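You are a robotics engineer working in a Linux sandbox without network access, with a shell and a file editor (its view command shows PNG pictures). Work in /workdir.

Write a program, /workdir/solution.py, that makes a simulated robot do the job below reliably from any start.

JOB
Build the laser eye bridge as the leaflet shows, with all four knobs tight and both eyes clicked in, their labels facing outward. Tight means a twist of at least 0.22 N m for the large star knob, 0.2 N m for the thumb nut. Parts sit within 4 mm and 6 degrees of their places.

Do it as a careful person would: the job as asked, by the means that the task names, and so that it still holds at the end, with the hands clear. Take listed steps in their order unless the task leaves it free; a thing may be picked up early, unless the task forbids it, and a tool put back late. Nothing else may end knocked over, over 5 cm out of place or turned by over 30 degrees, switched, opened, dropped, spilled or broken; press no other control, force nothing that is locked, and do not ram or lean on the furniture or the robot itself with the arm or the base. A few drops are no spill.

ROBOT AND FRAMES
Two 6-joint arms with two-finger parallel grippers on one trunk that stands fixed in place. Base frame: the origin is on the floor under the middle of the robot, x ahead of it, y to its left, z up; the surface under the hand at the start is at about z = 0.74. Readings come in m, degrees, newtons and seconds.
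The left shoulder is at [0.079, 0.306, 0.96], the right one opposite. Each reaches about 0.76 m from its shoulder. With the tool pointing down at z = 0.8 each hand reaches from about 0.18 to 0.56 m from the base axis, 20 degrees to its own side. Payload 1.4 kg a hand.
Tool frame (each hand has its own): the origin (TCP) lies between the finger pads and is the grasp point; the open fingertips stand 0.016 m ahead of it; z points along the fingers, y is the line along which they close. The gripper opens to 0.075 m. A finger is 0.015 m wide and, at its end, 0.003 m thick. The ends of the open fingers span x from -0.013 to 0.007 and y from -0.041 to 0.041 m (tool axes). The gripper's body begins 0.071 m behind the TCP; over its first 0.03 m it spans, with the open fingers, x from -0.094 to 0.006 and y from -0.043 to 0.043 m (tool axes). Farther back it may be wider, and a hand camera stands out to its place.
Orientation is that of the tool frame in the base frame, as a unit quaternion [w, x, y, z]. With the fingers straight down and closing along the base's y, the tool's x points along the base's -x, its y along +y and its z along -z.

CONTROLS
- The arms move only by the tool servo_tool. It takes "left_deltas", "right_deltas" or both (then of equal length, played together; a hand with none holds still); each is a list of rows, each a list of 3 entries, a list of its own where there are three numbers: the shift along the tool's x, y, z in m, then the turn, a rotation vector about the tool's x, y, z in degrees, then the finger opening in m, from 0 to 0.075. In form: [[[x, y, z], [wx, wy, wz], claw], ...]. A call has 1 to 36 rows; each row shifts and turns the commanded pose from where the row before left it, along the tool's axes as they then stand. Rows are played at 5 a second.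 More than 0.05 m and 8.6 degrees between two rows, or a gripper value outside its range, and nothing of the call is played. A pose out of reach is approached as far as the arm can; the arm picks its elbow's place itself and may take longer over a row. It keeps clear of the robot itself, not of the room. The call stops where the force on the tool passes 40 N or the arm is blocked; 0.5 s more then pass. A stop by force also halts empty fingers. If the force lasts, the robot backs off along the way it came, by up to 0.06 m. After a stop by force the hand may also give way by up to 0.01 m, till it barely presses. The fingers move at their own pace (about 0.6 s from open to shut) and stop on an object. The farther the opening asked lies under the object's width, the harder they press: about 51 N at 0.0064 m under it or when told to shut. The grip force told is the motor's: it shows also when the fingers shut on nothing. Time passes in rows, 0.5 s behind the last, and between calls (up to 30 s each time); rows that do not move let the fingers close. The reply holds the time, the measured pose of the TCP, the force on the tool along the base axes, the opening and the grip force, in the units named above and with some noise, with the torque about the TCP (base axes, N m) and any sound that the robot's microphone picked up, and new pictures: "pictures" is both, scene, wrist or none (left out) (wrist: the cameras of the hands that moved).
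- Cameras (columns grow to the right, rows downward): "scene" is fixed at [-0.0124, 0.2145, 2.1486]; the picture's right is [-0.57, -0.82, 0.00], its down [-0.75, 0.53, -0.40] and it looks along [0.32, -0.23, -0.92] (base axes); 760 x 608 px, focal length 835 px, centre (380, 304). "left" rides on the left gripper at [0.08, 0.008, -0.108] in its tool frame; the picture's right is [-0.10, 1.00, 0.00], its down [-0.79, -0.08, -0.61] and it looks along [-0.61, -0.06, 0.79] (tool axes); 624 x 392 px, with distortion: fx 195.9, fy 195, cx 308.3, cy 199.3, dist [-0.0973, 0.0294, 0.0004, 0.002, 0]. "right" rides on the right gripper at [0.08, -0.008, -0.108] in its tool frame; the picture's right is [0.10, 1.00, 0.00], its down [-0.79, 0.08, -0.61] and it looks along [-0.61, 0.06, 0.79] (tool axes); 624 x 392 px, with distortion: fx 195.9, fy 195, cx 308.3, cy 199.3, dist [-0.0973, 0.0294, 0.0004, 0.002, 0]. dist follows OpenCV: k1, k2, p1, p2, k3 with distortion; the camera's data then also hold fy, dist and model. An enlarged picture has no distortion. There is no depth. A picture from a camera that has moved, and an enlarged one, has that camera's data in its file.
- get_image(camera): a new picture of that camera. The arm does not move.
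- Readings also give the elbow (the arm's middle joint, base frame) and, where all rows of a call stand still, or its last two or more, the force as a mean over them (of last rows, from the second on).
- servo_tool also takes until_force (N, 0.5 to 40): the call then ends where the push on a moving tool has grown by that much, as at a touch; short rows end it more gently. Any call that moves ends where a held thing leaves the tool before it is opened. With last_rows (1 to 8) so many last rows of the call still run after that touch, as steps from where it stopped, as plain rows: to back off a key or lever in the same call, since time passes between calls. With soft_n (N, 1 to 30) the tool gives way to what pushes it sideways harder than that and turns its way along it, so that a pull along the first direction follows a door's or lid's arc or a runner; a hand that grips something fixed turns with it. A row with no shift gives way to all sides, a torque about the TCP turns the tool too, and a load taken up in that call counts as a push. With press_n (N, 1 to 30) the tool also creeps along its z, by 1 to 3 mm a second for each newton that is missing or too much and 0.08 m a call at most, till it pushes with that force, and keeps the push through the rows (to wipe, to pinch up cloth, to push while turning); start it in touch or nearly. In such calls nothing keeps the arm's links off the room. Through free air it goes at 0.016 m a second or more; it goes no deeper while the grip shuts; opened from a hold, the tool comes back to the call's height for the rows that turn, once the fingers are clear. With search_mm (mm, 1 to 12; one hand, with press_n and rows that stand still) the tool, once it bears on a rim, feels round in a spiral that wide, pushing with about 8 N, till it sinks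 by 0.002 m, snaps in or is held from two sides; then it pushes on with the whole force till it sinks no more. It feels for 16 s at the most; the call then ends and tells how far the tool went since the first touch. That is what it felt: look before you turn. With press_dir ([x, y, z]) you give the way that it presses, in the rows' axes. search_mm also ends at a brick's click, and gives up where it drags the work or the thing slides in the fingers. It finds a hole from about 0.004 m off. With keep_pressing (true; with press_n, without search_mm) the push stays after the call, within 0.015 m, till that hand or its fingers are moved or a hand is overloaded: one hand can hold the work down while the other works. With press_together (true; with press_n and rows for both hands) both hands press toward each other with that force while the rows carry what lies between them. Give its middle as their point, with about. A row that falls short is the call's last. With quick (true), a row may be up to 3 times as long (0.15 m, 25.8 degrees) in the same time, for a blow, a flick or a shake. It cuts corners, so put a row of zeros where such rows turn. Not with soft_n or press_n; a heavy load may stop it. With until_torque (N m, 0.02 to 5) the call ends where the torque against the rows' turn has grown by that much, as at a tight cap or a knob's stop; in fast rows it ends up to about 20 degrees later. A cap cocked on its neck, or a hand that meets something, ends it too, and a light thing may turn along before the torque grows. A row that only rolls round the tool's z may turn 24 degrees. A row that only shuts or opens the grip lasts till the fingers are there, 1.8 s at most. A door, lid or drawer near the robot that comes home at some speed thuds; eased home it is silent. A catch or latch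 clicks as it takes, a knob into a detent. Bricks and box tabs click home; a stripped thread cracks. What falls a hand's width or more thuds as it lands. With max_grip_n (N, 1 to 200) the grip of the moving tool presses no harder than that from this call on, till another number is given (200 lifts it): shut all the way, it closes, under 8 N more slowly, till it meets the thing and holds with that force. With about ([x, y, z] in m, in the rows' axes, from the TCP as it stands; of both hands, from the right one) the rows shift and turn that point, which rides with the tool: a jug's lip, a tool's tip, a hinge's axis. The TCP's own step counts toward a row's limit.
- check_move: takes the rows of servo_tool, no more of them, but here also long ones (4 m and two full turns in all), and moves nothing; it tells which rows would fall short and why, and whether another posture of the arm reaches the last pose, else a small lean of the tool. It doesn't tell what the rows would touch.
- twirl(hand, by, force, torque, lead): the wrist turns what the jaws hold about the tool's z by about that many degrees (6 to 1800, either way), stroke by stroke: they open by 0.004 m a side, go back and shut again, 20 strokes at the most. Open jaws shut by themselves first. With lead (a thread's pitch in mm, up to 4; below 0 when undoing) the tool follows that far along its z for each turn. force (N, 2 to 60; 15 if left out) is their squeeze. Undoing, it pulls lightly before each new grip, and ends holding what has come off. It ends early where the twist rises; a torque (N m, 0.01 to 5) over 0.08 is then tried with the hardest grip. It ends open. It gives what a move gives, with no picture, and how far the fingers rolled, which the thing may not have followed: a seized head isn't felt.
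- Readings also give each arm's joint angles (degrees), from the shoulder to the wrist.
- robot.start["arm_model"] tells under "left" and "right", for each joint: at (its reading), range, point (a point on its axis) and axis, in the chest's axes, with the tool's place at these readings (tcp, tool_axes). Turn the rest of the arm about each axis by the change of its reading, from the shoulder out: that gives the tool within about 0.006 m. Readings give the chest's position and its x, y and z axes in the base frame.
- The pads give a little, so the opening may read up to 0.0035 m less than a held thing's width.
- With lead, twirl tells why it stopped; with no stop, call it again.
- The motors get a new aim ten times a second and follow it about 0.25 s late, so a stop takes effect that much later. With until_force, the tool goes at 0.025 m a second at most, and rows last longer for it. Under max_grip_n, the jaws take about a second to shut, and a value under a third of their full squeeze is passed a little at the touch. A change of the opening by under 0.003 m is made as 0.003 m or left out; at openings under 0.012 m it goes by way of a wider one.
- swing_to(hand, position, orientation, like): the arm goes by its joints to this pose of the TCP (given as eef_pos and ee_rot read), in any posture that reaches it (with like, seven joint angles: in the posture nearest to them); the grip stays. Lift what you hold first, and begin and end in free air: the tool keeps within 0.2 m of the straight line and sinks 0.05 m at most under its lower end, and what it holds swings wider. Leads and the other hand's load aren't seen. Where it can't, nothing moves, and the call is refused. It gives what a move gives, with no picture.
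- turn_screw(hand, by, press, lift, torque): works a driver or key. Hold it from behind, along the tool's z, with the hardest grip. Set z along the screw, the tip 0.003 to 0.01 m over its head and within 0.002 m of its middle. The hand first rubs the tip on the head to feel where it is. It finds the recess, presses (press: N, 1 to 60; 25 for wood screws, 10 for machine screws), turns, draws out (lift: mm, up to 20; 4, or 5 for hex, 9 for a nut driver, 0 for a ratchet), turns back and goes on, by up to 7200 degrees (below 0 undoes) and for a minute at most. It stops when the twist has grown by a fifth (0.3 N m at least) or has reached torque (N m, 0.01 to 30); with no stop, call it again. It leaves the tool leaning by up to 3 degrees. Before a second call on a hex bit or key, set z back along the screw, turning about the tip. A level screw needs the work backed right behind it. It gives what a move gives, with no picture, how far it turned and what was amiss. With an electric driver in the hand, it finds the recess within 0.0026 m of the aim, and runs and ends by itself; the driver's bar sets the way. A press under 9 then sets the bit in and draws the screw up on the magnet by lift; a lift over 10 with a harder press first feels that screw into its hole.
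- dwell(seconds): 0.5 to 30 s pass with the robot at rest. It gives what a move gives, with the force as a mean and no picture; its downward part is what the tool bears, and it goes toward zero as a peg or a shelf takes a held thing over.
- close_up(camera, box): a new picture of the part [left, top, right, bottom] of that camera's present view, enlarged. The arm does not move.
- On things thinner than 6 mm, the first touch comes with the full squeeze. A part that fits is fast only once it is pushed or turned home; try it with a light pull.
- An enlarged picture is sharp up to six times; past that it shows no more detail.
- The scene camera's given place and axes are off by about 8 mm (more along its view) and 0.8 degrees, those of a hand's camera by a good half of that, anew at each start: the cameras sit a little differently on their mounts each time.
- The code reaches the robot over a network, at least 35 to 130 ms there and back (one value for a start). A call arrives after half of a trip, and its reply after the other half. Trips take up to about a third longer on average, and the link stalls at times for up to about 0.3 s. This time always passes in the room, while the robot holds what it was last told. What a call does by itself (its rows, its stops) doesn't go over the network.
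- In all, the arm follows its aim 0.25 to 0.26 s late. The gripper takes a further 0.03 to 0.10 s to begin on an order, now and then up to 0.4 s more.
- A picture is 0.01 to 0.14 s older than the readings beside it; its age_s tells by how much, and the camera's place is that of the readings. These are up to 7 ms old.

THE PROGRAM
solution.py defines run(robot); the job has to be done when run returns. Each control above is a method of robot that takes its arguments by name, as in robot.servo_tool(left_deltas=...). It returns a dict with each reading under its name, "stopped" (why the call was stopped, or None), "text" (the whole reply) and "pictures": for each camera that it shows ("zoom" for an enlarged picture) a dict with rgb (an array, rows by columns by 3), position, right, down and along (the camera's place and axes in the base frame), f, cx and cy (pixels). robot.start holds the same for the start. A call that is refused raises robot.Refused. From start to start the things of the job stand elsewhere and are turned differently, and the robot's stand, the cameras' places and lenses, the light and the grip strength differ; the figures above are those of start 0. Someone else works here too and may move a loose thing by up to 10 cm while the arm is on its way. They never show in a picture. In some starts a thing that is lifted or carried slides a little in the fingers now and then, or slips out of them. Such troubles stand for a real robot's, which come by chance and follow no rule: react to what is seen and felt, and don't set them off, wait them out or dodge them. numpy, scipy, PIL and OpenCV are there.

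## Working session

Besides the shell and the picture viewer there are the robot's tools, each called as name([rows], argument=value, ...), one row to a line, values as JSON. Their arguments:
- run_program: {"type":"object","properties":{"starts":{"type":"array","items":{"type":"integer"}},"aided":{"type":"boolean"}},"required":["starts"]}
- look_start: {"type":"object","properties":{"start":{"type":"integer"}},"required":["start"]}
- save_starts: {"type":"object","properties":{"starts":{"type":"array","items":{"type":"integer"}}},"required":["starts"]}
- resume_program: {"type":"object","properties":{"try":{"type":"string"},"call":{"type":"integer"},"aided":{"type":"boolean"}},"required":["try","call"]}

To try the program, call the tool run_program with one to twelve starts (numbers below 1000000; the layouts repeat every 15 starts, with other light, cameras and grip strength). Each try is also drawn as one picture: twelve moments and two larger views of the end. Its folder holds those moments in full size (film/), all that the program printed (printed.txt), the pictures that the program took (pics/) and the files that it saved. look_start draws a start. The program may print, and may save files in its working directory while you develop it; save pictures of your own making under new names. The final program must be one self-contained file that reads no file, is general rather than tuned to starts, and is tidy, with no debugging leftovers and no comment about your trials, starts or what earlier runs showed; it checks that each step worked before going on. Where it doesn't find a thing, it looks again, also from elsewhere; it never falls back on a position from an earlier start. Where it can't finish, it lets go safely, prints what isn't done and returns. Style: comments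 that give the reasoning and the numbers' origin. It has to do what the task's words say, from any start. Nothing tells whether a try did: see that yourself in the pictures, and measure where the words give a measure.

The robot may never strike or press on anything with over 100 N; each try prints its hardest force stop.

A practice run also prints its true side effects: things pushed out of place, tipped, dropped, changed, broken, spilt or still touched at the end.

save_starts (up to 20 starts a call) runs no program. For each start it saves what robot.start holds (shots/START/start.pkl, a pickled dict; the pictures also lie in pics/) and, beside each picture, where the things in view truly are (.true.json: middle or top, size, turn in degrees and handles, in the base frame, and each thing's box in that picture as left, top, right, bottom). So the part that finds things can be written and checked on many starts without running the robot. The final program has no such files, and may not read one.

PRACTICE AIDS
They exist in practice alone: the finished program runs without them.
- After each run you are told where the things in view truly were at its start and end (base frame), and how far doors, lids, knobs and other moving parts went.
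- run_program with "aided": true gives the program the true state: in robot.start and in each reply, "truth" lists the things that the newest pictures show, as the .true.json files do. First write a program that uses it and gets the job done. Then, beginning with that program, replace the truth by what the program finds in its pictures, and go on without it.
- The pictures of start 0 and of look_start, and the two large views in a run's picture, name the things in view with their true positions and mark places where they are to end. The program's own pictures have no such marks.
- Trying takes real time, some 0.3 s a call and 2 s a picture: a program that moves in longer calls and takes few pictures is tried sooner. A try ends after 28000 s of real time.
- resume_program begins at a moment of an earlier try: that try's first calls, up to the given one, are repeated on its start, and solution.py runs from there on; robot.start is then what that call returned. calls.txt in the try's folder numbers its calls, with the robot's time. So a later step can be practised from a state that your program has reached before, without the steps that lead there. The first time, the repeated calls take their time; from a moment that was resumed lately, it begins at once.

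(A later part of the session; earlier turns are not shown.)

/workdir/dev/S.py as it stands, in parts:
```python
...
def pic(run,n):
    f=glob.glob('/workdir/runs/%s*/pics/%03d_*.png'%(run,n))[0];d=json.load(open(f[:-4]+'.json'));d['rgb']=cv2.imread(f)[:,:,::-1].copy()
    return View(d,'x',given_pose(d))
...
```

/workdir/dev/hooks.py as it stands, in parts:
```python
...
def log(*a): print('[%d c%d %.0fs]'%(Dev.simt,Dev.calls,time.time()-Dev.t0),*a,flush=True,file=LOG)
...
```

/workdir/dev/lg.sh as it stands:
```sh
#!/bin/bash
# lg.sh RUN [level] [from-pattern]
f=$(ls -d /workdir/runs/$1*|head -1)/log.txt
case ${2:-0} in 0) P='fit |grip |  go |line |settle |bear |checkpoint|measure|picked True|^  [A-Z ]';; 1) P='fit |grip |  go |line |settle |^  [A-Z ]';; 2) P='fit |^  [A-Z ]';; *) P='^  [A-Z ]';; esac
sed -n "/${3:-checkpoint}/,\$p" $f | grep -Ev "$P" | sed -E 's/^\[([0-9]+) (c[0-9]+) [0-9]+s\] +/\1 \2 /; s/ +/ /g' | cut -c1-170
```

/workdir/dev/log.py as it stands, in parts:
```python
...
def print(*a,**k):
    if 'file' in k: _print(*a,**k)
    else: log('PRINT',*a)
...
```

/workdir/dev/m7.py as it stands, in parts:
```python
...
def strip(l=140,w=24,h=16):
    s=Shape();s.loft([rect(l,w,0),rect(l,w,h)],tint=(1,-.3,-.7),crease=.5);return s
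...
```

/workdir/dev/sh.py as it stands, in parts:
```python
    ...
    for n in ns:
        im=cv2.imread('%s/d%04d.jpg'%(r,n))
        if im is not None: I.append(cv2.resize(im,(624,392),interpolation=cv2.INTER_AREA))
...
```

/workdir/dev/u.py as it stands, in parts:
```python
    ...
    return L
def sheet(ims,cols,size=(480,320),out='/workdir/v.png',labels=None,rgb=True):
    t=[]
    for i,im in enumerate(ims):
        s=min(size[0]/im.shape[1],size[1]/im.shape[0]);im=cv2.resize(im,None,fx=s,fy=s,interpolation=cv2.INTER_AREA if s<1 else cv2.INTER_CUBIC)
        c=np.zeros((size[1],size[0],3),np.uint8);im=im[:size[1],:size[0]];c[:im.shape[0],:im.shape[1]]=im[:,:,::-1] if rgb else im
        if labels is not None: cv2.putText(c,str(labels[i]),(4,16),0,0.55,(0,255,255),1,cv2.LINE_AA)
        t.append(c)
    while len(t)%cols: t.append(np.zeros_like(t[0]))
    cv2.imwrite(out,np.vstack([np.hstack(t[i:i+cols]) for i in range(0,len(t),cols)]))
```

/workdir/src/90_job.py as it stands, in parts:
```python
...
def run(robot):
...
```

run_program(starts=[30,31,32,33,34,35,36,37])

```text
start 30: the program ran to its end; ended at 2142 s after 1205 calls; force stops 0; side effects: none; picture: runs/034_start30/film.png
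truly, at the start (base frame, m): cross bar middle [0.665, -0.28, 0.754], turned -100.0 degrees; bridge post middle [0.63, 0.22, 0.823], turned -90.0 degrees; height spacer middle [0.45, 0.337, 0.749], turned -55.0 degrees; sensor hanger middle [0.31, -0.345, 0.769], turned -74.0 degrees; bridge post middle [0.63, 0.16, 0.823], turned -90.0 degrees; height spacer middle [0.31, 0.256, 0.749], turned -21.0 degrees; sensor hanger middle [0.319, -0.466, 0.769], turned -38.0 degrees; reflector strip middle [0.45, -0.437, 0.748], turned -104.0 degrees; large star knob middle [0.672, 0.023, 0.753], turned 63.0 degrees; thumb nut middle [0.553, 0.244, 0.753], turned -95.0 degrees; laser eye middle [0.558, -0.557, 0.748], turned -10.0 degrees; large star knob middle [0.461, 0.251, 0.753], turned 108.0 degrees; thumb nut middle [0.309, 0.096, 0.753], turned -121.0 degrees; laser eye middle [0.414, -0.272, 0.748], turned -101.0 degrees
truly, at the end (base frame, m): cross bar middle [0.305, -0.038, 0.776], turned -27.0 degrees; bridge post middle [0.446, -0.035, 0.775], turned -27.0 degrees; height spacer middle [0.204, 0.04, 0.776], turned -27.0 degrees; sensor hanger middle [0.275, 0.004, 0.765], turned -27.0 degrees; bridge post middle [0.223, 0.079, 0.776], turned -27.0 degrees; height spacer middle [0.426, -0.074, 0.776], turned -27.0 degrees; sensor hanger middle [0.355, -0.037, 0.765], turned -27.0 degrees; reflector strip middle [0.483, -0.1, 0.756], turned -90.0 degrees; large star knob middle [0.186, 0.006, 0.776], turned 153.0 degrees; thumb nut middle [0.256, -0.034, 0.776], turned -27.0 degrees; laser eye middle [0.558, -0.557, 0.748], turned -10.0 degrees; large star knob middle [0.408, -0.108, 0.775], turned 153.0 degrees; thumb nut middle [0.336, -0.075, 0.776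], turned 153.0 degrees; laser eye middle [0.341, -0.178, 0.765], turned -162.0 degrees
TypeError: only length-1 arrays can be converted to Python scalars
done 12

start 31: the program ran to its end; ended at 486 s after 285 calls; force stops 0; side effects: none; picture: runs/034_start31/film.png
truly, at the start (base frame, m): cross bar middle [0.523, -0.354, 0.754], turned -1.0 degrees; bridge post middle [0.63, 0.32, 0.823], turned -90.0 degrees; height spacer middle [0.587, 0.391, 0.749], turned -44.0 degrees; sensor hanger middle [0.442, -0.227, 0.769], turned -179.0 degrees; bridge post middle [0.63, 0.26, 0.823], turned -90.0 degrees; height spacer middle [0.734, 0.27, 0.749], turned 52.0 degrees; sensor hanger middle [0.353, -0.022, 0.769], turned 118.0 degrees; reflector strip middle [0.713, -0.452, 0.748], turned -174.0 degrees; large star knob middle [0.425, -0.02, 0.753], turned -99.0 degrees; thumb nut middle [0.434, 0.263, 0.753], turned -108.0 degrees; laser eye middle [0.36, -0.243, 0.748], turned 156.0 degrees; large star knob middle [0.349, 0.432, 0.753], turned -78.0 degrees; thumb nut middle [0.581, 0.16, 0.753], turned -92.0 degrees; laser eye middle [0.598, -0.122, 0.748], turned 33.0 degrees
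truly, at the end (base frame, m): cross bar middle [0.523, -0.354, 0.754], turned -1.0 degrees; bridge post middle [0.505, -0.125, 0.827], turned -90.0 degrees; height spacer middle [0.506, -0.125, 0.87], turned -95.0 degrees; sensor hanger middle [0.442, -0.227, 0.769], turned -179.0 degrees; bridge post middle [0.505, 0.125, 0.827], turned -90.0 degrees; height spacer middle [0.734, 0.27, 0.749], turned 52.0 degrees; sensor hanger middle [0.353, -0.022, 0.769], turned 118.0 degrees; reflector strip middle [0.483, 0.0, 0.756], turned -90.0 degrees; large star knob middle [0.425, -0.02, 0.753], turned -99.0 degrees; thumb nut middle [0.434, 0.263, 0.753], turned -108.0 degrees; laser eye middle [0.36, -0.243, 0.748], turned 156.0 degrees; large star knob middle [0.349, 0.432, 0.753], turned -78.0 degrees; thumb nut middle [0.581, 0.16, 0.753], turned -92.0 degrees; laser eye middle [0.598, -0.122, 0.748], turned 33.0 degrees
<run_path>.GiveUp: the spacer is out of reach
done 4

start 32: the program ran to its end; ended at 1657 s after 765 calls; force stops 0; side effects: bridge hanger is still touched; picture: runs/034_start32/film.png
truly, at the start (base frame, m): cross bar middle [0.675, -0.198, 0.754], turned 86.0 degrees; bridge post middle [0.63, 0.32, 0.823], turned -90.0 degrees; height spacer middle [0.357, 0.082, 0.749], turned -174.0 degrees; sensor hanger middle [0.536, -0.247, 0.769], turned -32.0 degrees; bridge post middle [0.63, 0.26, 0.823], turned -90.0 degrees; height spacer middle [0.604, 0.416, 0.749], turned 30.0 degrees; sensor hanger middle [0.564, -0.13, 0.769], turned 123.0 degrees; reflector strip middle [0.389, -0.473, 0.748], turned 136.0 degrees; large star knob middle [0.486, 0.276, 0.753], turned -149.0 degrees; thumb nut middle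 [0.432, 0.082, 0.753], turned 0.0 degrees; laser eye middle [0.237, -0.171, 0.748], turned 25.0 degrees; large star knob middle [0.535, 0.358, 0.753], turned -169.0 degrees; thumb nut middle [0.562, 0.231, 0.753], turned 74.0 degrees; laser eye middle [0.356, -0.147, 0.748], turned 157.0 degrees
truly, at the end (base frame, m): cross bar middle [0.504, -0.001, 0.893], turned 90.0 degrees; bridge post middle [0.505, -0.125, 0.827], turned -91.0 degrees; height spacer middle [0.504, -0.125, 0.87], turned 148.0 degrees; sensor hanger middle [0.495, -0.045, 0.87], turned -90.0 degrees; bridge post middle [0.505, 0.125, 0.827], turned -92.0 degrees; height spacer middle [0.505, 0.124, 0.87], turned -10.0 degrees; sensor hanger middle [0.558, -0.138, 0.89], turned 128.0 degrees; reflector strip middle [0.483, 0.0, 0.756], turned -90.0 degrees; large star knob middle [0.505, 0.125, 0.908], turned 179.0 degrees; thumb nut middle [0.432, 0.082, 0.753], turned 0.0 degrees; laser eye middle [0.237, -0.171, 0.748], turned 25.0 degrees; large star knob middle [0.505, -0.125, 0.908], turned 127.0 degrees; thumb nut middle [0.562, 0.231, 0.753], turned 74.0 degrees; laser eye middle [0.356, -0.147, 0.748], turned 157.0 degrees; leaflet middle [0.839, 0.109, 0.873], turned -86.0 degrees
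<run_path>.GiveUp: the hanger cannot be put in its place
done 9

start 33: the program ran to its end; ended at 2610 s after 1469 calls; force stops 0; side effects: none; picture: runs/034_start33/film.png
truly, at the start (base frame, m): cross bar middle [0.628, -0.046, 0.754], turned 86.0 degrees; bridge post middle [0.63, 0.37, 0.823], turned -90.0 degrees; height spacer middle [0.396, 0.048, 0.749], turned 169.0 degrees; sensor hanger middle [0.735, -0.189, 0.769], turned 142.0 degrees; bridge post middle [0.63, 0.31, 0.823], turned -90.0 degrees; height spacer middle [0.531, 0.45, 0.749], turned -49.0 degrees; sensor hanger middle [0.421, -0.384, 0.769], turned 2.0 degrees; reflector strip middle [0.52, -0.203, 0.748], turned 162.0 degrees; large star knob middle [0.438, 0.19, 0.753], turned 134.0 degrees; thumb nut middle [0.373, 0.35, 0.753], turned -90.0 degrees; laser eye middle [0.622, -0.456, 0.748], turned -18.0 degrees; large star knob middle [0.607, 0.185, 0.753], turned 132.0 degrees; thumb nut middle [0.372, 0.395, 0.753], turned 167.0 degrees; laser eye middle [0.516, -0.415, 0.748], turned 144.0 degrees
truly, at the end (base frame, m): cross bar middle [0.505, 0.051, 0.893], turned 90.0 degrees; bridge post middle [0.505, -0.075, 0.827], turned -91.0 degrees; height spacer middle [0.505, -0.076, 0.87], turned 148.0 degrees; sensor hanger middle [0.493, 0.096, 0.87], turned -90.0 degrees; bridge post middle [0.505, 0.175, 0.827], turned -91.0 degrees; height spacer middle [0.504, 0.175, 0.87], turned -89.0 degrees; sensor hanger middle [0.494, 0.005, 0.87], turned -90.0 degrees; reflector strip middle [0.482, 0.05, 0.756], turned -90.0 degrees; large star knob middle [0.505, -0.075, 0.908], turned 112.0 degrees; thumb nut middle [0.505, 0.006, 0.912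], turned -66.0 degrees; laser eye middle [0.622, -0.456, 0.748], turned -18.0 degrees; large star knob middle [0.505, 0.175, 0.908], turned 126.0 degrees; thumb nut middle [0.505, 0.096, 0.912], turned -179.0 degrees; laser eye middle [0.53, -0.412, 0.748], turned 129.0 degrees
<run_path>.GiveUp: the laser eye cannot be put in its place
done 12

start 34: the program ran to its end; ended at 988 s after 519 calls; force stops 0; side effects: bridge knob is still touched; picture: runs/034_start34/film.png
truly, at the start (base frame, m): cross bar middle [0.616, -0.102, 0.754], turned 83.0 degrees; bridge post middle [0.63, 0.32, 0.823], turned -90.0 degrees; height spacer middle [0.563, 0.277, 0.749], turned 45.0 degrees; sensor hanger middle [0.419, -0.14, 0.769], turned -75.0 degrees; bridge post middle [0.63, 0.26, 0.823], turned -90.0 degrees; height spacer middle [0.564, 0.164, 0.749], turned 34.0 degrees; sensor hanger middle [0.432, -0.324, 0.769], turned -168.0 degrees; reflector strip middle [0.328, -0.421, 0.748], turned -14.0 degrees; large star knob middle [0.339, 0.06, 0.753], turned -18.0 degrees; thumb nut middle [0.471, 0.47, 0.753], turned -156.0 degrees; laser eye middle [0.582, -0.392, 0.748], turned -98.0 degrees; large star knob middle [0.567, 0.081, 0.753], turned 12.0 degrees; thumb nut middle [0.398, 0.384, 0.753], turned 160.0 degrees; laser eye middle [0.704, -0.262, 0.748], turned 173.0 degrees
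truly, at the end (base frame, m): cross bar middle [0.506, 0.0, 0.893], turned 90.0 degrees; bridge post middle [0.505, -0.125, 0.827], turned -92.0 degrees; height spacer middle [0.504, -0.125, 0.87], turned 17.0 degrees; sensor hanger middle [0.419, -0.14, 0.769], turned -75.0 degrees; bridge post middle [0.505, 0.125, 0.827], turned -90.0 degrees; height spacer middle [0.505, 0.124, 0.87], turned 5.0 degrees; sensor hanger middle [0.432, -0.324, 0.769], turned -168.0 degrees; reflector strip middle [0.483, 0.0, 0.756], turned 90.0 degrees; large star knob middle [0.505, -0.125, 0.908], turned -68.0 degrees; thumb nut middle [0.471, 0.47, 0.753], turned -156.0 degrees; laser eye middle [0.582, -0.392, 0.748], turned -98.0 degrees; large star knob middle [0.565, 0.079, 0.753], turned 12.0 degrees; thumb nut middle [0.398, 0.384, 0.753], turned 160.0 degrees; laser eye middle [0.704, -0.262, 0.748], turned 173.0 degrees; leaflet middle [0.845, 0.007, 0.873], turned -91.0 degrees
<run_path>.GiveUp: the star knob cannot be put in its place
done 7

start 35: the program ran to its end; ended at 2334 s after 1429 calls; force stops 0; side effects: none; picture: runs/034_start35/film.png
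truly, at the start (base frame, m): cross bar middle [0.619, -0.218, 0.754], turned -67.0 degrees; bridge post middle [0.63, 0.42, 0.823], turned -90.0 degrees; height spacer middle [0.574, 0.131, 0.749], turned -69.0 degrees; sensor hanger middle [0.583, -0.406, 0.769], turned -148.0 degrees; bridge post middle [0.63, 0.36, 0.823], turned -90.0 degrees; height spacer middle [0.276, 0.366, 0.749], turned 129.0 degrees; sensor hanger middle [0.262, 0.053, 0.769], turned 70.0 degrees; reflector strip middle [0.436, -0.24, 0.748], turned 176.0 degrees; large star knob middle [0.583, 0.275, 0.753], turned 101.0 degrees; thumb nut middle [0.624, 0.223, 0.753], turned 16.0 degrees; laser eye middle [0.342, -0.061, 0.748], turned 79.0 degrees; large star knob middle [0.418, 0.556, 0.753], turned -55.0 degrees; thumb nut middle [0.555, 0.34, 0.753], turned -128.0 degrees; laser eye middle [0.395, -0.173, 0.748], turned -107.0 degrees
truly, at the end (base frame, m): cross bar middle [0.504, 0.099, 0.893], turned -90.0 degrees; bridge post middle [0.505, 0.225, 0.827], turned -91.0 degrees; height spacer middle [0.504, -0.025, 0.87], turned -109.0 degrees; sensor hanger middle [0.493, 0.055, 0.87], turned -90.0 degrees; bridge post middle [0.505, -0.025, 0.827], turned -91.0 degrees; height spacer middle [0.504, 0.224, 0.87], turned -17.0 degrees; sensor hanger middle [0.493, 0.145, 0.87], turned -90.0 degrees; reflector strip middle [0.483, 0.1, 0.756], turned 90.0 degrees; large star knob middle [0.505, -0.025, 0.908], turned 102.0 degrees; thumb nut middle [0.504, 0.144, 0.912], turned 13.0 degrees; laser eye middle [0.271, -0.099, 0.765], turned 180.0 degrees; large star knob middle [0.505, 0.225, 0.908], turned -112.0 degrees; thumb nut middle [0.504, 0.054, 0.912], turned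 -171.0 degrees; laser eye middle [0.395, -0.173, 0.748], turned -107.0 degrees
TypeError: only length-1 arrays can be converted to Python scalars
done 12

start 36: the program ran to its end; ended at 2405 s after 1384 calls; force stops 1, the hardest at 40 N; side effects: none; picture: runs/034_start36/film.png
truly, at the start (base frame, m): cross bar middle [0.619, -0.233, 0.754], turned -87.0 degrees; bridge post middle [0.63, 0.27, 0.823], turned -90.0 degrees; height spacer middle [0.408, -0.043, 0.749], turned 44.0 degrees; sensor hanger middle [0.756, -0.32, 0.769], turned -125.0 degrees; bridge post middle [0.63, 0.21, 0.823], turned -90.0 degrees; height spacer middle [0.672, 0.084, 0.749], turned 17.0 degrees; sensor hanger middle [0.362, -0.464, 0.769], turned -42.0 degrees; reflector strip middle [0.675, -0.447, 0.748], turned -81.0 degrees; large star knob middle [0.436, 0.423, 0.753], turned 68.0 degrees; thumb nut middle [0.283, 0.147, 0.753], turned 177.0 degrees; laser eye middle [0.47, -0.495, 0.748], turned 70.0 degrees; large star knob middle [0.597, 0.076, 0.753], turned 16.0 degrees; thumb nut middle [0.551, 0.28, 0.753], turned -154.0 degrees; laser eye middle [0.545, -0.31, 0.748], turned -12.0 degrees
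truly, at the end (base frame, m): cross bar middle [0.297, 0.109, 0.776], turned -30.0 degrees; bridge post middle [0.438, 0.103, 0.776], turned -30.0 degrees; height spacer middle [0.417, 0.066, 0.776], turned 150.0 degrees; sensor hanger middle [0.27, 0.152, 0.764], turned -30.0 degrees; bridge post middle [0.222, 0.23, 0.776], turned -30.0 degrees; height spacer middle [0.201, 0.192, 0.776], turned 150.0 degrees; sensor hanger middle [0.348, 0.107, 0.765], turned -30.0 degrees; reflector strip middle [0.483, -0.05, 0.756], turned 90.0 degrees; large star knob middle [0.397, 0.033, 0.776], turned -30.0 degrees; thumb nut middle [0.326, 0.07, 0.776], turned 150.0 degrees; laser eye middle [0.328, 0.092, 0.748], turned -27.0 degrees; large star knob middle [0.181, 0.16, 0.776], turned 150.0 degrees; thumb nut middle [0.248, 0.116, 0.776], turned 150.0 degrees; laser eye middle [0.545, -0.31, 0.748], turned -12.0 degrees
TypeError: only length-1 arrays can be converted to Python scalars
done 12

start 37: the program ran to its end; ended at 494 s after 264 calls; force stops 0; side effects: bridge post is still touched; picture: runs/034_start37/film.png
truly, at the start (base frame, m): cross bar middle [0.626, -0.08, 0.754], turned 75.0 degrees; bridge post middle [0.63, 0.27, 0.823], turned -90.0 degrees; height spacer middle [0.552, 0.299, 0.749], turned -128.0 degrees; sensor hanger middle [0.442, -0.122, 0.769], turned -86.0 degrees; bridge post middle [0.63, 0.21, 0.823], turned -90.0 degrees; height spacer middle [0.343, 0.282, 0.749], turned -56.0 degrees; sensor hanger middle [0.602, -0.322, 0.769], turned -30.0 degrees; reflector strip middle [0.338, -0.34, 0.748], turned 55.0 degrees; large star knob middle [0.419, 0.047, 0.753], turned 86.0 degrees; thumb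 nut middle [0.627, 0.343, 0.753], turned -20.0 degrees; laser eye middle [0.371, -0.228, 0.748], turned 122.0 degrees; large star knob middle [0.421, 0.218, 0.753], turned 2.0 degrees; thumb nut middle [0.476, 0.34, 0.753], turned 88.0 degrees; laser eye middle [0.534, -0.424, 0.748], turned 47.0 degrees
truly, at the end (base frame, m): cross bar middle [0.626, -0.08, 0.754], turned 75.0 degrees; bridge post middle [0.495, -0.174, 0.926], turned -90.0 degrees; height spacer middle [0.552, 0.299, 0.749], turned -128.0 degrees; sensor hanger middle [0.432, -0.124, 0.759], turned -83.0 degrees; bridge post middle [0.63, 0.21, 0.823], turned -90.0 degrees; height spacer middle [0.343, 0.282, 0.749], turned -56.0 degrees; sensor hanger middle [0.602, -0.322, 0.769], turned -30.0 degrees; reflector strip middle [0.482, -0.05, 0.756], turned 90.0 degrees; large star knob middle [0.419, 0.047, 0.753], turned 86.0 degrees; thumb nut middle [0.627, 0.343, 0.753], turned -20.0 degrees; laser eye middle [0.371, -0.228, 0.748], turned 122.0 degrees; large star knob middle [0.421, 0.218, 0.753], turned 2.0 degrees; thumb nut middle [0.476, 0.34, 0.753], turned 88.0 degrees; laser eye middle [0.534, -0.424, 0.748], turned 47.0 degrees; leaflet middle [0.826, 0.023, 0.873], turned -83.0 degrees
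<run_path>.GiveUp: the post cannot be put in its place
done 1
```

```bash
cd /workdir; for s in 30 36; do echo "== $s"; dev/lg.sh 034_start$s 1 "checkpoint.*laser eye" | grep -v checkpoint | cut -c1-150 | head -32; done; grep -A14 Traceback runs/034_start35/log.txt | tail -8; grep -B6 TypeError runs/034_start35/log.txt
```

```text
== 30
1978 c1110 scan scene
1985 c1113 votes laser eye [-1. -1. -2. 0.] -0.01/0.40 -0.03/0.15 0.01/0.40 -0.03/0.15 pic 618
1985 c1114 scan scene
1985 c1114 PICK laser eye [ 422.68 -269.39 750.25] left cost 12.8 tilt 50 open 70 pinch [-0. 4.5 43. ]
2010 c1127 picked True moved [-1.22 0.78 -1.32 | 0.31 0.15 -0.24] in hand pinch [-0.4 2.82 49.08]
2010 c1127 PUT laser eye (350.0 60.0 740.0 | -40.0 0.0 0.0)
2033 c1139 put True [2.64 -4.25 0.13 | -0.95 0.58 -1.36]
2033 c1140 scan scene
2033 c1140 PICK laser eye [352.9 56.16 765.13] right cost 1.3 tilt 29 open 58 pinch [-0. -4.5 43. ]
2053 c1151 picked True moved [0.34 1.76 0.28 | 1.43 -0.67 0.38] in hand pinch [ 0.01 -6.52 41.23]
2060 c1156 votes laser eye [ 1. -1. -2. 0.] 1.15/0.40 0.00/0.15 -1.15/0.40 0.00/0.15 pic 646
2060 c1156 measure: part-home [-8.29 -0.10 28.79 | 0.08 -0.26 -0.36] depth 19.1 seat-nominal [0.90 -0.30 0.75 | -0.10 0.09 0.35]
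2063 c1161 votes laser eye [ 1. -1. -2. 0.] 1.16/0.40 0.09/0.15 -1.16/0.40 0.09/0.15 pic 651
2063 c1161 measure: part-home [-0.62 0.65 22.66 | -0.02 -0.67 0.53] depth 19.1 seat-nominal [1.02 -0.42 0.72 | -0.13 0.09 0.32]
2067 c1165 votes laser eye [ 1. -1. -2. 0.] 1.19/0.40 0.01/0.15 -1.19/0.40 0.01/0.15 pic 656
2067 c1165 measure: part-home [-1.19 0.04 11.43 | -0.64 0.96 0.87] depth 19.1 seat-nominal [0.82 -0.02 0.84 | -0.05 0.03 0.30]
2071 c1167 bear 3.0 err [-0.48 -0.03 0.43 | -0.04 0.07 0.26] F [3.1, 1.8, 1.6] tw -0.04 w 39.2 
2072 c1168 bear 6.0 err [-1.02 -0.34 0.28 | -0.12 0.20 0.24] F [-1.2, -0.8, 3.9] tw 0.04 w 39.2 
2073 c1169 bear 9.0 err [-1.38 -0.18 -0.23 | -0.05 0.32 0.28] F [1.9, 0.9, 9.6] tw 0.07 w 39.2 
2075 c1170 bear 12.0 err [-1.72 -0.37 -0.72 | -0.12 0.45 0.30] F [-0.6, 0.1, 10.0] tw 0.03 w 39.2 
2076 c1171 bear 15.0 err [-2.47 -0.77 -1.98 | -0.13 0.48 0.29] F [1.5, 0.1, 14.9] tw 0.03 w 39.2 
2077 c1172 bear 18.0 err [-3.46 -1.02 -2.28 | -0.20 0.73 0.34] F [0.7, -0.4, 16.8] tw -0.03 w 39.2 
2078 c1173 SOUND heard: snap
2078 c1173 EXTRA {'heard': 'snap'}
2078 c1173 bear 21.0 err [-4.70 -1.69 -3.96 | -0.33 0.92 0.38] F [-1.1, 0.1, 19.9] tw -0.02 w 39.2 
2079 c1174 bear 24.0 err [-6.19 -2.49 -6.76 | -0.64 1.57 0.35] F [-2.0, -1.1, 20.9] tw 0.06 w 39.2 
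2080 c1175 bear 27.0 err [-7.08 -2.60 -10.15 | -0.80 2.15 0.41] F [-1.3, -1.1, 23.3] tw 0.02 w 39.2 
2082 c1176 bear 30.0 err [-7.42 -2.80 -10.48 | -0.85 2.25 0.38] F [-1.2, -0.6, 25.4] tw 0.06 w 39.2 
2083 c1177 bear 33.0 err [-7.82 -3.13 -10.95 | -0.91 2.40 0.36] F [-1.2, -1.1, 28.1] tw 0.07 w 39.2 
2084 c1178 bear 36.0 err [-8.19 -3.36 -11.21 | -0.96 2.49 0.37] F [0.5, 0.9, 32.9] tw 0.05 w 39.2 
Traceback (most recent call last):
TypeError: only length-1 arrays can be converted to Python scalars
== 36
2211 c1266 scan scene
2218 c1269 votes laser eye [-1. 1. 0. 0.] 0.12/0.40 1.21/0.15 -0.12/0.40 1.21/0.15 pic 659
2218 c1270 scan scene
2218 c1270 PICK laser eye [ 470.64 -501.99 748.36] right cost 13.0 tilt 11 open 58 pinch [0. 4.5 7. ]
2232 c1280 picked True moved [-0.71 0.12 1.08 | -0.00 0.60 -0.19] in hand pinch [0.14 2.56 5.12]
2232 c1280 PUT laser eye (330.0 -105.0 748.4 | 180.0 0.0 90.0)
2251 c1290 put True [-0.44 1.18 0.44 | 0.47 0.15 -0.14]
2251 c1291 scan scene
2251 c1291 PICK laser eye [329.62 -78.82 749.09] left cost 7.5 tilt 50 open 58 pinch [ 0. 4.5 25. ]
2276 c1302 picked True moved [-2.55 -0.88 0.50 | 0.05 -0.08 -0.78] in hand pinch [ 0.1 3.72 26.02]
2276 c1302 PUT laser eye (330.0 80.0 740.0 | -40.0 0.0 0.0)
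2296 c1313 put True [-1.04 -1.07 0.76 | -0.10 0.23 0.55]
2296 c1314 scan scene
2296 c1314 PICK laser eye [329.06 78.97 765.76] right cost 1.4 tilt 30 open 58 pinch [-0. -4.5 43. ]
2318 c1326 picked True moved [3.18 0.29 0.25 | 0.35 -0.13 0.16] in hand pinch [-0.02 -4.2 42.18]
2324 c1331 votes laser eye [ 1. -1. -2. 0.] 1.20/0.40 0.00/0.15 -1.20/0.40 0.00/0.15 pic 679
2324 c1331 measure: part-home [-10.14 -1.18 28.53 | -0.40 0.64 -0.83] depth 19.1 seat-nominal [0.21 0.87 0.59 | -0.01 0.06 0.04]
2328 c1336 votes laser eye [ 1. -1. -2. 0.] 1.25/0.40 0.09/0.15 -1.25/0.40 0.09/0.15 pic 684
2328 c1336 measure: part-home [-0.31 1.91 22.96 | -0.17 -1.20 0.42] depth 19.1 seat-nominal [0.57 0.00 0.40 | -0.04 0.08 -0.09]
2334 c1344 votes laser eye [ 1. -1. -2. 0.] 1.24/0.40 0.08/0.15 -1.24/0.40 0.08/0.15 pic 689
2334 c1344 measure: part-home [-0.63 1.04 22.94 | -0.43 -1.60 -0.01] depth 19.1 seat-nominal [0.59 -0.44 0.33 | -0.06 0.12 -0.12]
2338 c1348 votes laser eye [ 1. -1. -2. 0.] 1.24/0.40 0.03/0.15 -1.24/0.40 0.03/0.15 pic 694
2338 c1348 measure: part-home [-1.01 -0.43 11.71 | -1.56 0.78 0.29] depth 19.1 seat-nominal [0.40 0.29 0.51 | 0.01 0.14 -0.08]
2342 c1350 bear 3.0 err [-0.61 -0.31 -0.23 | -0.04 0.11 -0.05] F [2.2, 1.3, 1.0] tw -0.01 w 39.1 
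2344 c1351 bear 6.0 err [-1.24 -0.49 -0.65 | -0.14 0.25 -0.00] F [-1.9, -0.8, 4.1] tw 0.04 w 39.1 
2345 c1352 bear 9.0 err [-1.60 -0.68 -1.08 | -0.22 0.34 -0.01] F [0.2, 0.5, 7.7] tw 0.02 w 39.1 
2346 c1353 bear 12.0 err [-2.05 -0.85 -2.13 | -0.31 0.52 0.05] F [-0.7, 0.0, 10.6] tw 0.03 w 39.1 
2347 c1354 bear 15.0 err [-2.56 -0.91 -2.60 | -0.37 0.74 0.12] F [0.0, 1.2, 15.5] tw 0.0 w 39.1 
2348 c1355 bear 18.0 err [-3.68 -1.55 -3.63 | -0.57 1.08 0.13] F [-0.5, -0.2, 17.0] tw -0.03 w 39.1 
2349 c1356 SOUND heard: snap
2349 c1356 EXTRA {'heard': 'snap'}
2349 c1356 bear 21.0 err [-5.48 -2.46 -6.52 | -0.71 1.36 0.18] F [1.4, 1.0, 19.2] tw -0.04 w 39.1 
  File "solution.py", line 2450, in <lambda>
    h=lambda *a,**k:g(f,*a,**k)
                    ~^^^^^^^^^^
  File "solution.py", line 2562, in _
    checkpoint(self,seat.kind.name+(' held' if self.holder() else ''));return f(self,seat)
                                                                              ~^^^^^^^^^^^
  File "solution.py", line 2331, in advance
    self.deliver(self.holder(), seat)
  File "solution.py", line 2450, in <lambda>
    h=lambda *a,**k:g(f,*a,**k)
                    ~^^^^^^^^^^
  File "solution.py", line 2551, in _
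    r=f(self,tools,force,**k);log('   bear %.1f'%force,'err',ds(difference(self.tool,tools[-1])),'F',self.reply[self.name+'_contact_force'],'tw',self.twist,'w %.1f'%(self.width/MM),r or '');return r
                                  ~~~~~~~~~~~~~~^~~~~~
TypeError: only length-1 arrays can be converted to Python scalars
```

```bash
cd /workdir && cat > dev/mis.sh <<'EOF'
#!/bin/bash
# mishaps per run
for d in /workdir/runs/$1*; do echo "== ${d##*/} $(tail -1 $d/printed.txt)"; grep -E "PRINT|STOPPED|SOUND|picked False|scan [a-z]+ [-+]|Error|GiveUp" $d/log.txt | grep -v "torque grew\|raise " | sed -E 's/^\[([0-9]+) (c[0-9]+) [0-9]+s\] +/\2 /; s/PRINT Step not done, as //; s/; trying again.//; s/; the commanded.*//; s/ +/ /g; s/in hand pinch//' | awk -v from=${2:-75} '{c=substr($1,2)+0; if(c>0&&c<from)next; k=$0; sub(/^c[0-9]+ /,"",k); if(k==p){n++}else{if(p!="")print l (n>1?" x" n:""); l=substr($0,1,150);p=k;n=1}} END{print l (n>1?" x" n:"")}'; done
EOF
chmod +x dev/mis.sh; dev/mis.sh 034 110
```

```text
== 034_start30 done 12
c1173 SOUND heard: snap
TypeError: only length-1 arrays can be converted to Python scalars
c1184 PRINT The hands are not clear yet, as the laser eye has slid in the fingers.
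c1186 SOUND heard: pop
c1188 PRINT The hands are not clear yet, as the laser eye has slid in the fingers. x2
== 034_start31 done 4
c159 scan scene +leaflet [803. -23. 849.] up[ 0. -0. 1.]
c175 the post has slid in the fingers
<run_path>.GiveUp: the spacer is out of reach
== 034_start32 done 9
c118 scan scene -laser eye [ 403. -499. 765.]
c122 picked False moved [8.45 -8.89 -2.60 | 0.32 -0.24 5.75]  
c125 scan scene +laser eye [ 227. -172. 750.] up[ 0. -1. -0.]
c688 picked False moved [0.00 0.00 0.00 | 0.00 0.00 0.00]  
c694 scan scene +hanger [ 561. -132. 759.] up[-0. -0. 1.]
c696 picked False moved [0.00 0.00 0.00 | 0.00 0.00 0.00]  
c702 scan scene +hanger [ 561. -132. 759.] up[-0. -0. 1.]
c704 picked False moved [0.00 0.00 0.00 | 0.00 0.00 0.00]  
c710 scan scene +hanger [ 561. -132. 759.] up[-0. -0. 1.]
c712 picked False moved [0.00 0.00 0.00 | 0.00 0.00 0.00]  
c718 scan scene +hanger [ 561. -132. 759.] up[-0. -0. 1.]
c720 picked False moved [0.00 0.00 0.00 | 0.00 0.00 0.00]  
c726 scan scene +hanger [ 561. -132. 759.] up[-0. -0. 1.]
c728 picked False moved [0.00 0.00 0.00 | 0.00 0.00 0.00]  
c734 scan scene +hanger [ 561. -132. 759.] up[-0. -0. 1.]
c736 picked False moved [14.94 -4.79 5.37 | 1.40 0.54 0.79]  
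c741 picked False moved [-13.68 5.46 -4.27 | -1.45 -0.31 -0.58]  
c744 picked False moved [9.80 -11.96 2.40 | -0.04 -0.30 7.87]  
c754 there is no place for the hanger x8
<run_path>.GiveUp: the hanger cannot be put in its place
c762 PRINT The hands are not clear yet, as there is no place for the hanger. x4
== 034_start33 done 12
c1359 picked False moved [0.00 0.00 0.00 | 0.00 0.00 0.00]  
c1368 scan scene +laser eye [ 513. -417. 749.] up[-0. 1. 0.]
c1372 picked False moved [1.00 0.67 -0.87 | 0.49 -0.40 0.62]  
c1384 scan scene +laser eye [ 619. -459. 749.] up[-0. 1. 0.]
c1387 picked False moved [0.00 0.00 0.00 | 0.00 0.00 0.00]  
c1396 scan scene +laser eye [ 513. -417. 749.] up[-0. 1. 0.]
c1398 picked False moved [0.00 0.00 0.00 | 0.00 0.00 0.00]   x2
c1420 scan scene +laser eye [ 619. -458. 750.] up[-0. 1. 0.] +laser eye [ 513. -417. 749.] up[ 0. -1. 0.]
c1427 picked False moved [0.00 0.00 0.00 | 0.00 0.00 0.00]  
c1438 scan scene +laser eye [ 513. -417. 749.] up[-0. -1. -0.]
c1440 picked False moved [0.00 0.00 0.00 | 0.00 0.00 0.00]  
c1451 scan scene +laser eye [ 619. -459. 749.] up[-0. -1. -0.]
c1454 picked False moved [0.00 0.00 0.00 | 0.00 0.00 0.00]  
c1463 scan scene +laser eye [ 527. -415. 749.] up[-0. 1. -0.]
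c1467 picked False moved [1.00 0.78 -0.79 | 0.24 -0.20 0.43]  
<run_path>.GiveUp: the laser eye cannot be put in its place
== 034_start34 done 7
c201 the post has slid in the fingers
c498 a pose is out of reach x18
<run_path>.GiveUp: the star knob cannot be put in its place
c516 PRINT The hands are not clear yet, as a pose is out of reach. x4
== 034_start35 done 12
c229 picked False moved [16.07 4.49 -2.01 | 0.82 0.06 6.20]  
c404 the seat of the cross bar cannot be made out x3
c1323 picked False moved [0.00 0.00 0.00 | 0.00 0.00 0.00]  
c1325 scan scene +laser eye [341. -64. 749.] up[ 0. -1. -0.]
c1408 SOUND heard: snap
c1414 STOPPED servo_tool stopped in row 3 (left hand): the arm was blocked
TypeError: only length-1 arrays can be converted to Python scalars
c1418 SOUND heard: pop
== 034_start36 done 12
c187 picked False moved [30.82 -6.56 -1.54 | 0.60 -0.11 -6.32]  
c190 picked False moved [-26.32 3.23 -0.18 | -0.97 -0.08 -7.27]  
c896 the seat of the thumb nut cannot be made out x2
c1356 SOUND heard: snap
TypeError: only length-1 arrays can be converted to Python scalars
c1364 STOPPED servo_tool stopped in row 10 (right hand): the force on the tool passed its limit at 40 N (the readings are from after the stop)
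c1365 PRINT The hands are not clear yet, as the right hand was stopped on its way: stopped in row 10 (right hand): the force on the tool passed its li
c1369 PRINT The hands are not clear yet, as the laser eye has slid in the fingers.
c1374 SOUND heard: pop
== 034_start37 done 1
c195 the post cannot be made out in the hand x17
<run_path>.GiveUp: the post cannot be put in its place
c261 PRINT The hands are not clear yet, as there is no place for the post. x4
```

```bash
cd /workdir && cat > dev/at.py <<'EOF'
# at.py RUN:call[:k] ... -> v.png of the debug pictures logged at these calls
import sys,re,glob,cv2,numpy as np
I=[]
for a in sys.argv[1:]:
    run,c,*k=a.split(':');d=glob.glob('/workdir/runs/%s*'%run.replace('_','_start'))[0];k=[int(x) for x in k]+[0,0]
    L=[l for l in open(d+'/log.txt') if ' c%s '%c in l[:16] and ' pic ' in l];l=L[k[0]];print(a,re.sub(r'^\[.*?\] +','',l).strip())
    I.append(cv2.resize(cv2.imread('%s/d%04d.jpg'%(d,int(l.split()[-1])+k[1])),(624,392)))
c=3 if len(I)>4 else 2
while len(I)%c: I.append(0*I[0])
im=np.vstack([np.hstack(I[i:i+c]) for i in range(0,len(I),c)])
cv2.imwrite('/workdir/v.png',cv2.resize(im,None,fx=.8,fy=.8,interpolation=cv2.INTER_AREA))
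EOF
grep -E " c(193|194|195) " runs/034_start37/log.txt | cut -c1-140;  python dev/at.py 034_32:688 034_32:736 034_33:1359 034_33:1372 034_36:187 034_37:195 034_35:404:1 034_35:1323 034_36:896:0
```

```text
[375 c194 581s]     fit post q 0.23 n 124 [0.24 -0.11 1.40 | -0.04 -0.14 -0.19] pic 101
[375 c195 582s]     fit post q 0.27 n 205 [-0.07 0.15 1.96 | -0.28 -0.37 -0.14] pic 103
[375 c195 582s]     fit post q 0.00 n 0 [0.00 0.00 0.00 | 0.00 0.00 -0.00] pic 106
[375 c195 582s]     fit post q 0.48 n 96 [-11.91 11.60 -9.78 | 6.57 5.25 -0.98] pic 109
[375 c195 582s]     fit post q 0.50 n 88 [-3.69 5.62 -6.24 | 3.10 2.42 0.69] pic 112
[375 c195 583s]     fit post q 0.41 n 113 [-6.20 6.49 -3.42 | 4.48 1.20 -4.10] pic 115
[375 c195 583s]     fit post q 0.52 n 103 [-3.92 4.51 -2.90 | 3.13 1.56 -0.40] pic 118
[375 c195 583s]     fit post q 0.44 n 110 [-12.69 5.57 -11.98 | 3.87 7.44 -2.37] pic 121
[375 c195 583s] PRINT Step not done, as the post cannot be made out in the hand; trying again.
034_32:688 fit hanger q 0.33 n 187 [10.08 -3.95 1.51 | -0.27 0.03 -0.39] pic 315
034_32:736 fit hanger q 0.26 n 149 [8.00 -3.64 0.55 | -0.18 0.11 -0.34] pic 321
034_33:1359 fit laser eye q 0.47 n 92 [-1.16 -0.18 1.69 | 0.13 0.02 0.10] pic 676
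034_33:1372 fit laser eye q 0.56 n 154 [0.27 0.43 1.34 | 0.44 -0.19 0.46] pic 680
034_36:187 fit post q 0.64 n 96 [-0.56 2.38 1.99 | 0.11 -0.02 -0.03] pic 85
034_37:195 fit post q 0.27 n 205 [-0.07 0.15 1.96 | -0.28 -0.37 -0.14] pic 103
034_35:404:1 fit seat q 0.42 n 331 [1.04 -1.01 3.15 | 0.01 -0.00 -0.44] pic 231
034_35:1323 fit laser eye q 0.46 n 99 [-0.63 -1.94 0.89 | -0.07 -0.02 0.16] pic 629
034_36:896:0 fit seat q 0.35 n 41 [-5.69 0.63 5.57 | -0.00 0.00 -0.12] pic 545
```

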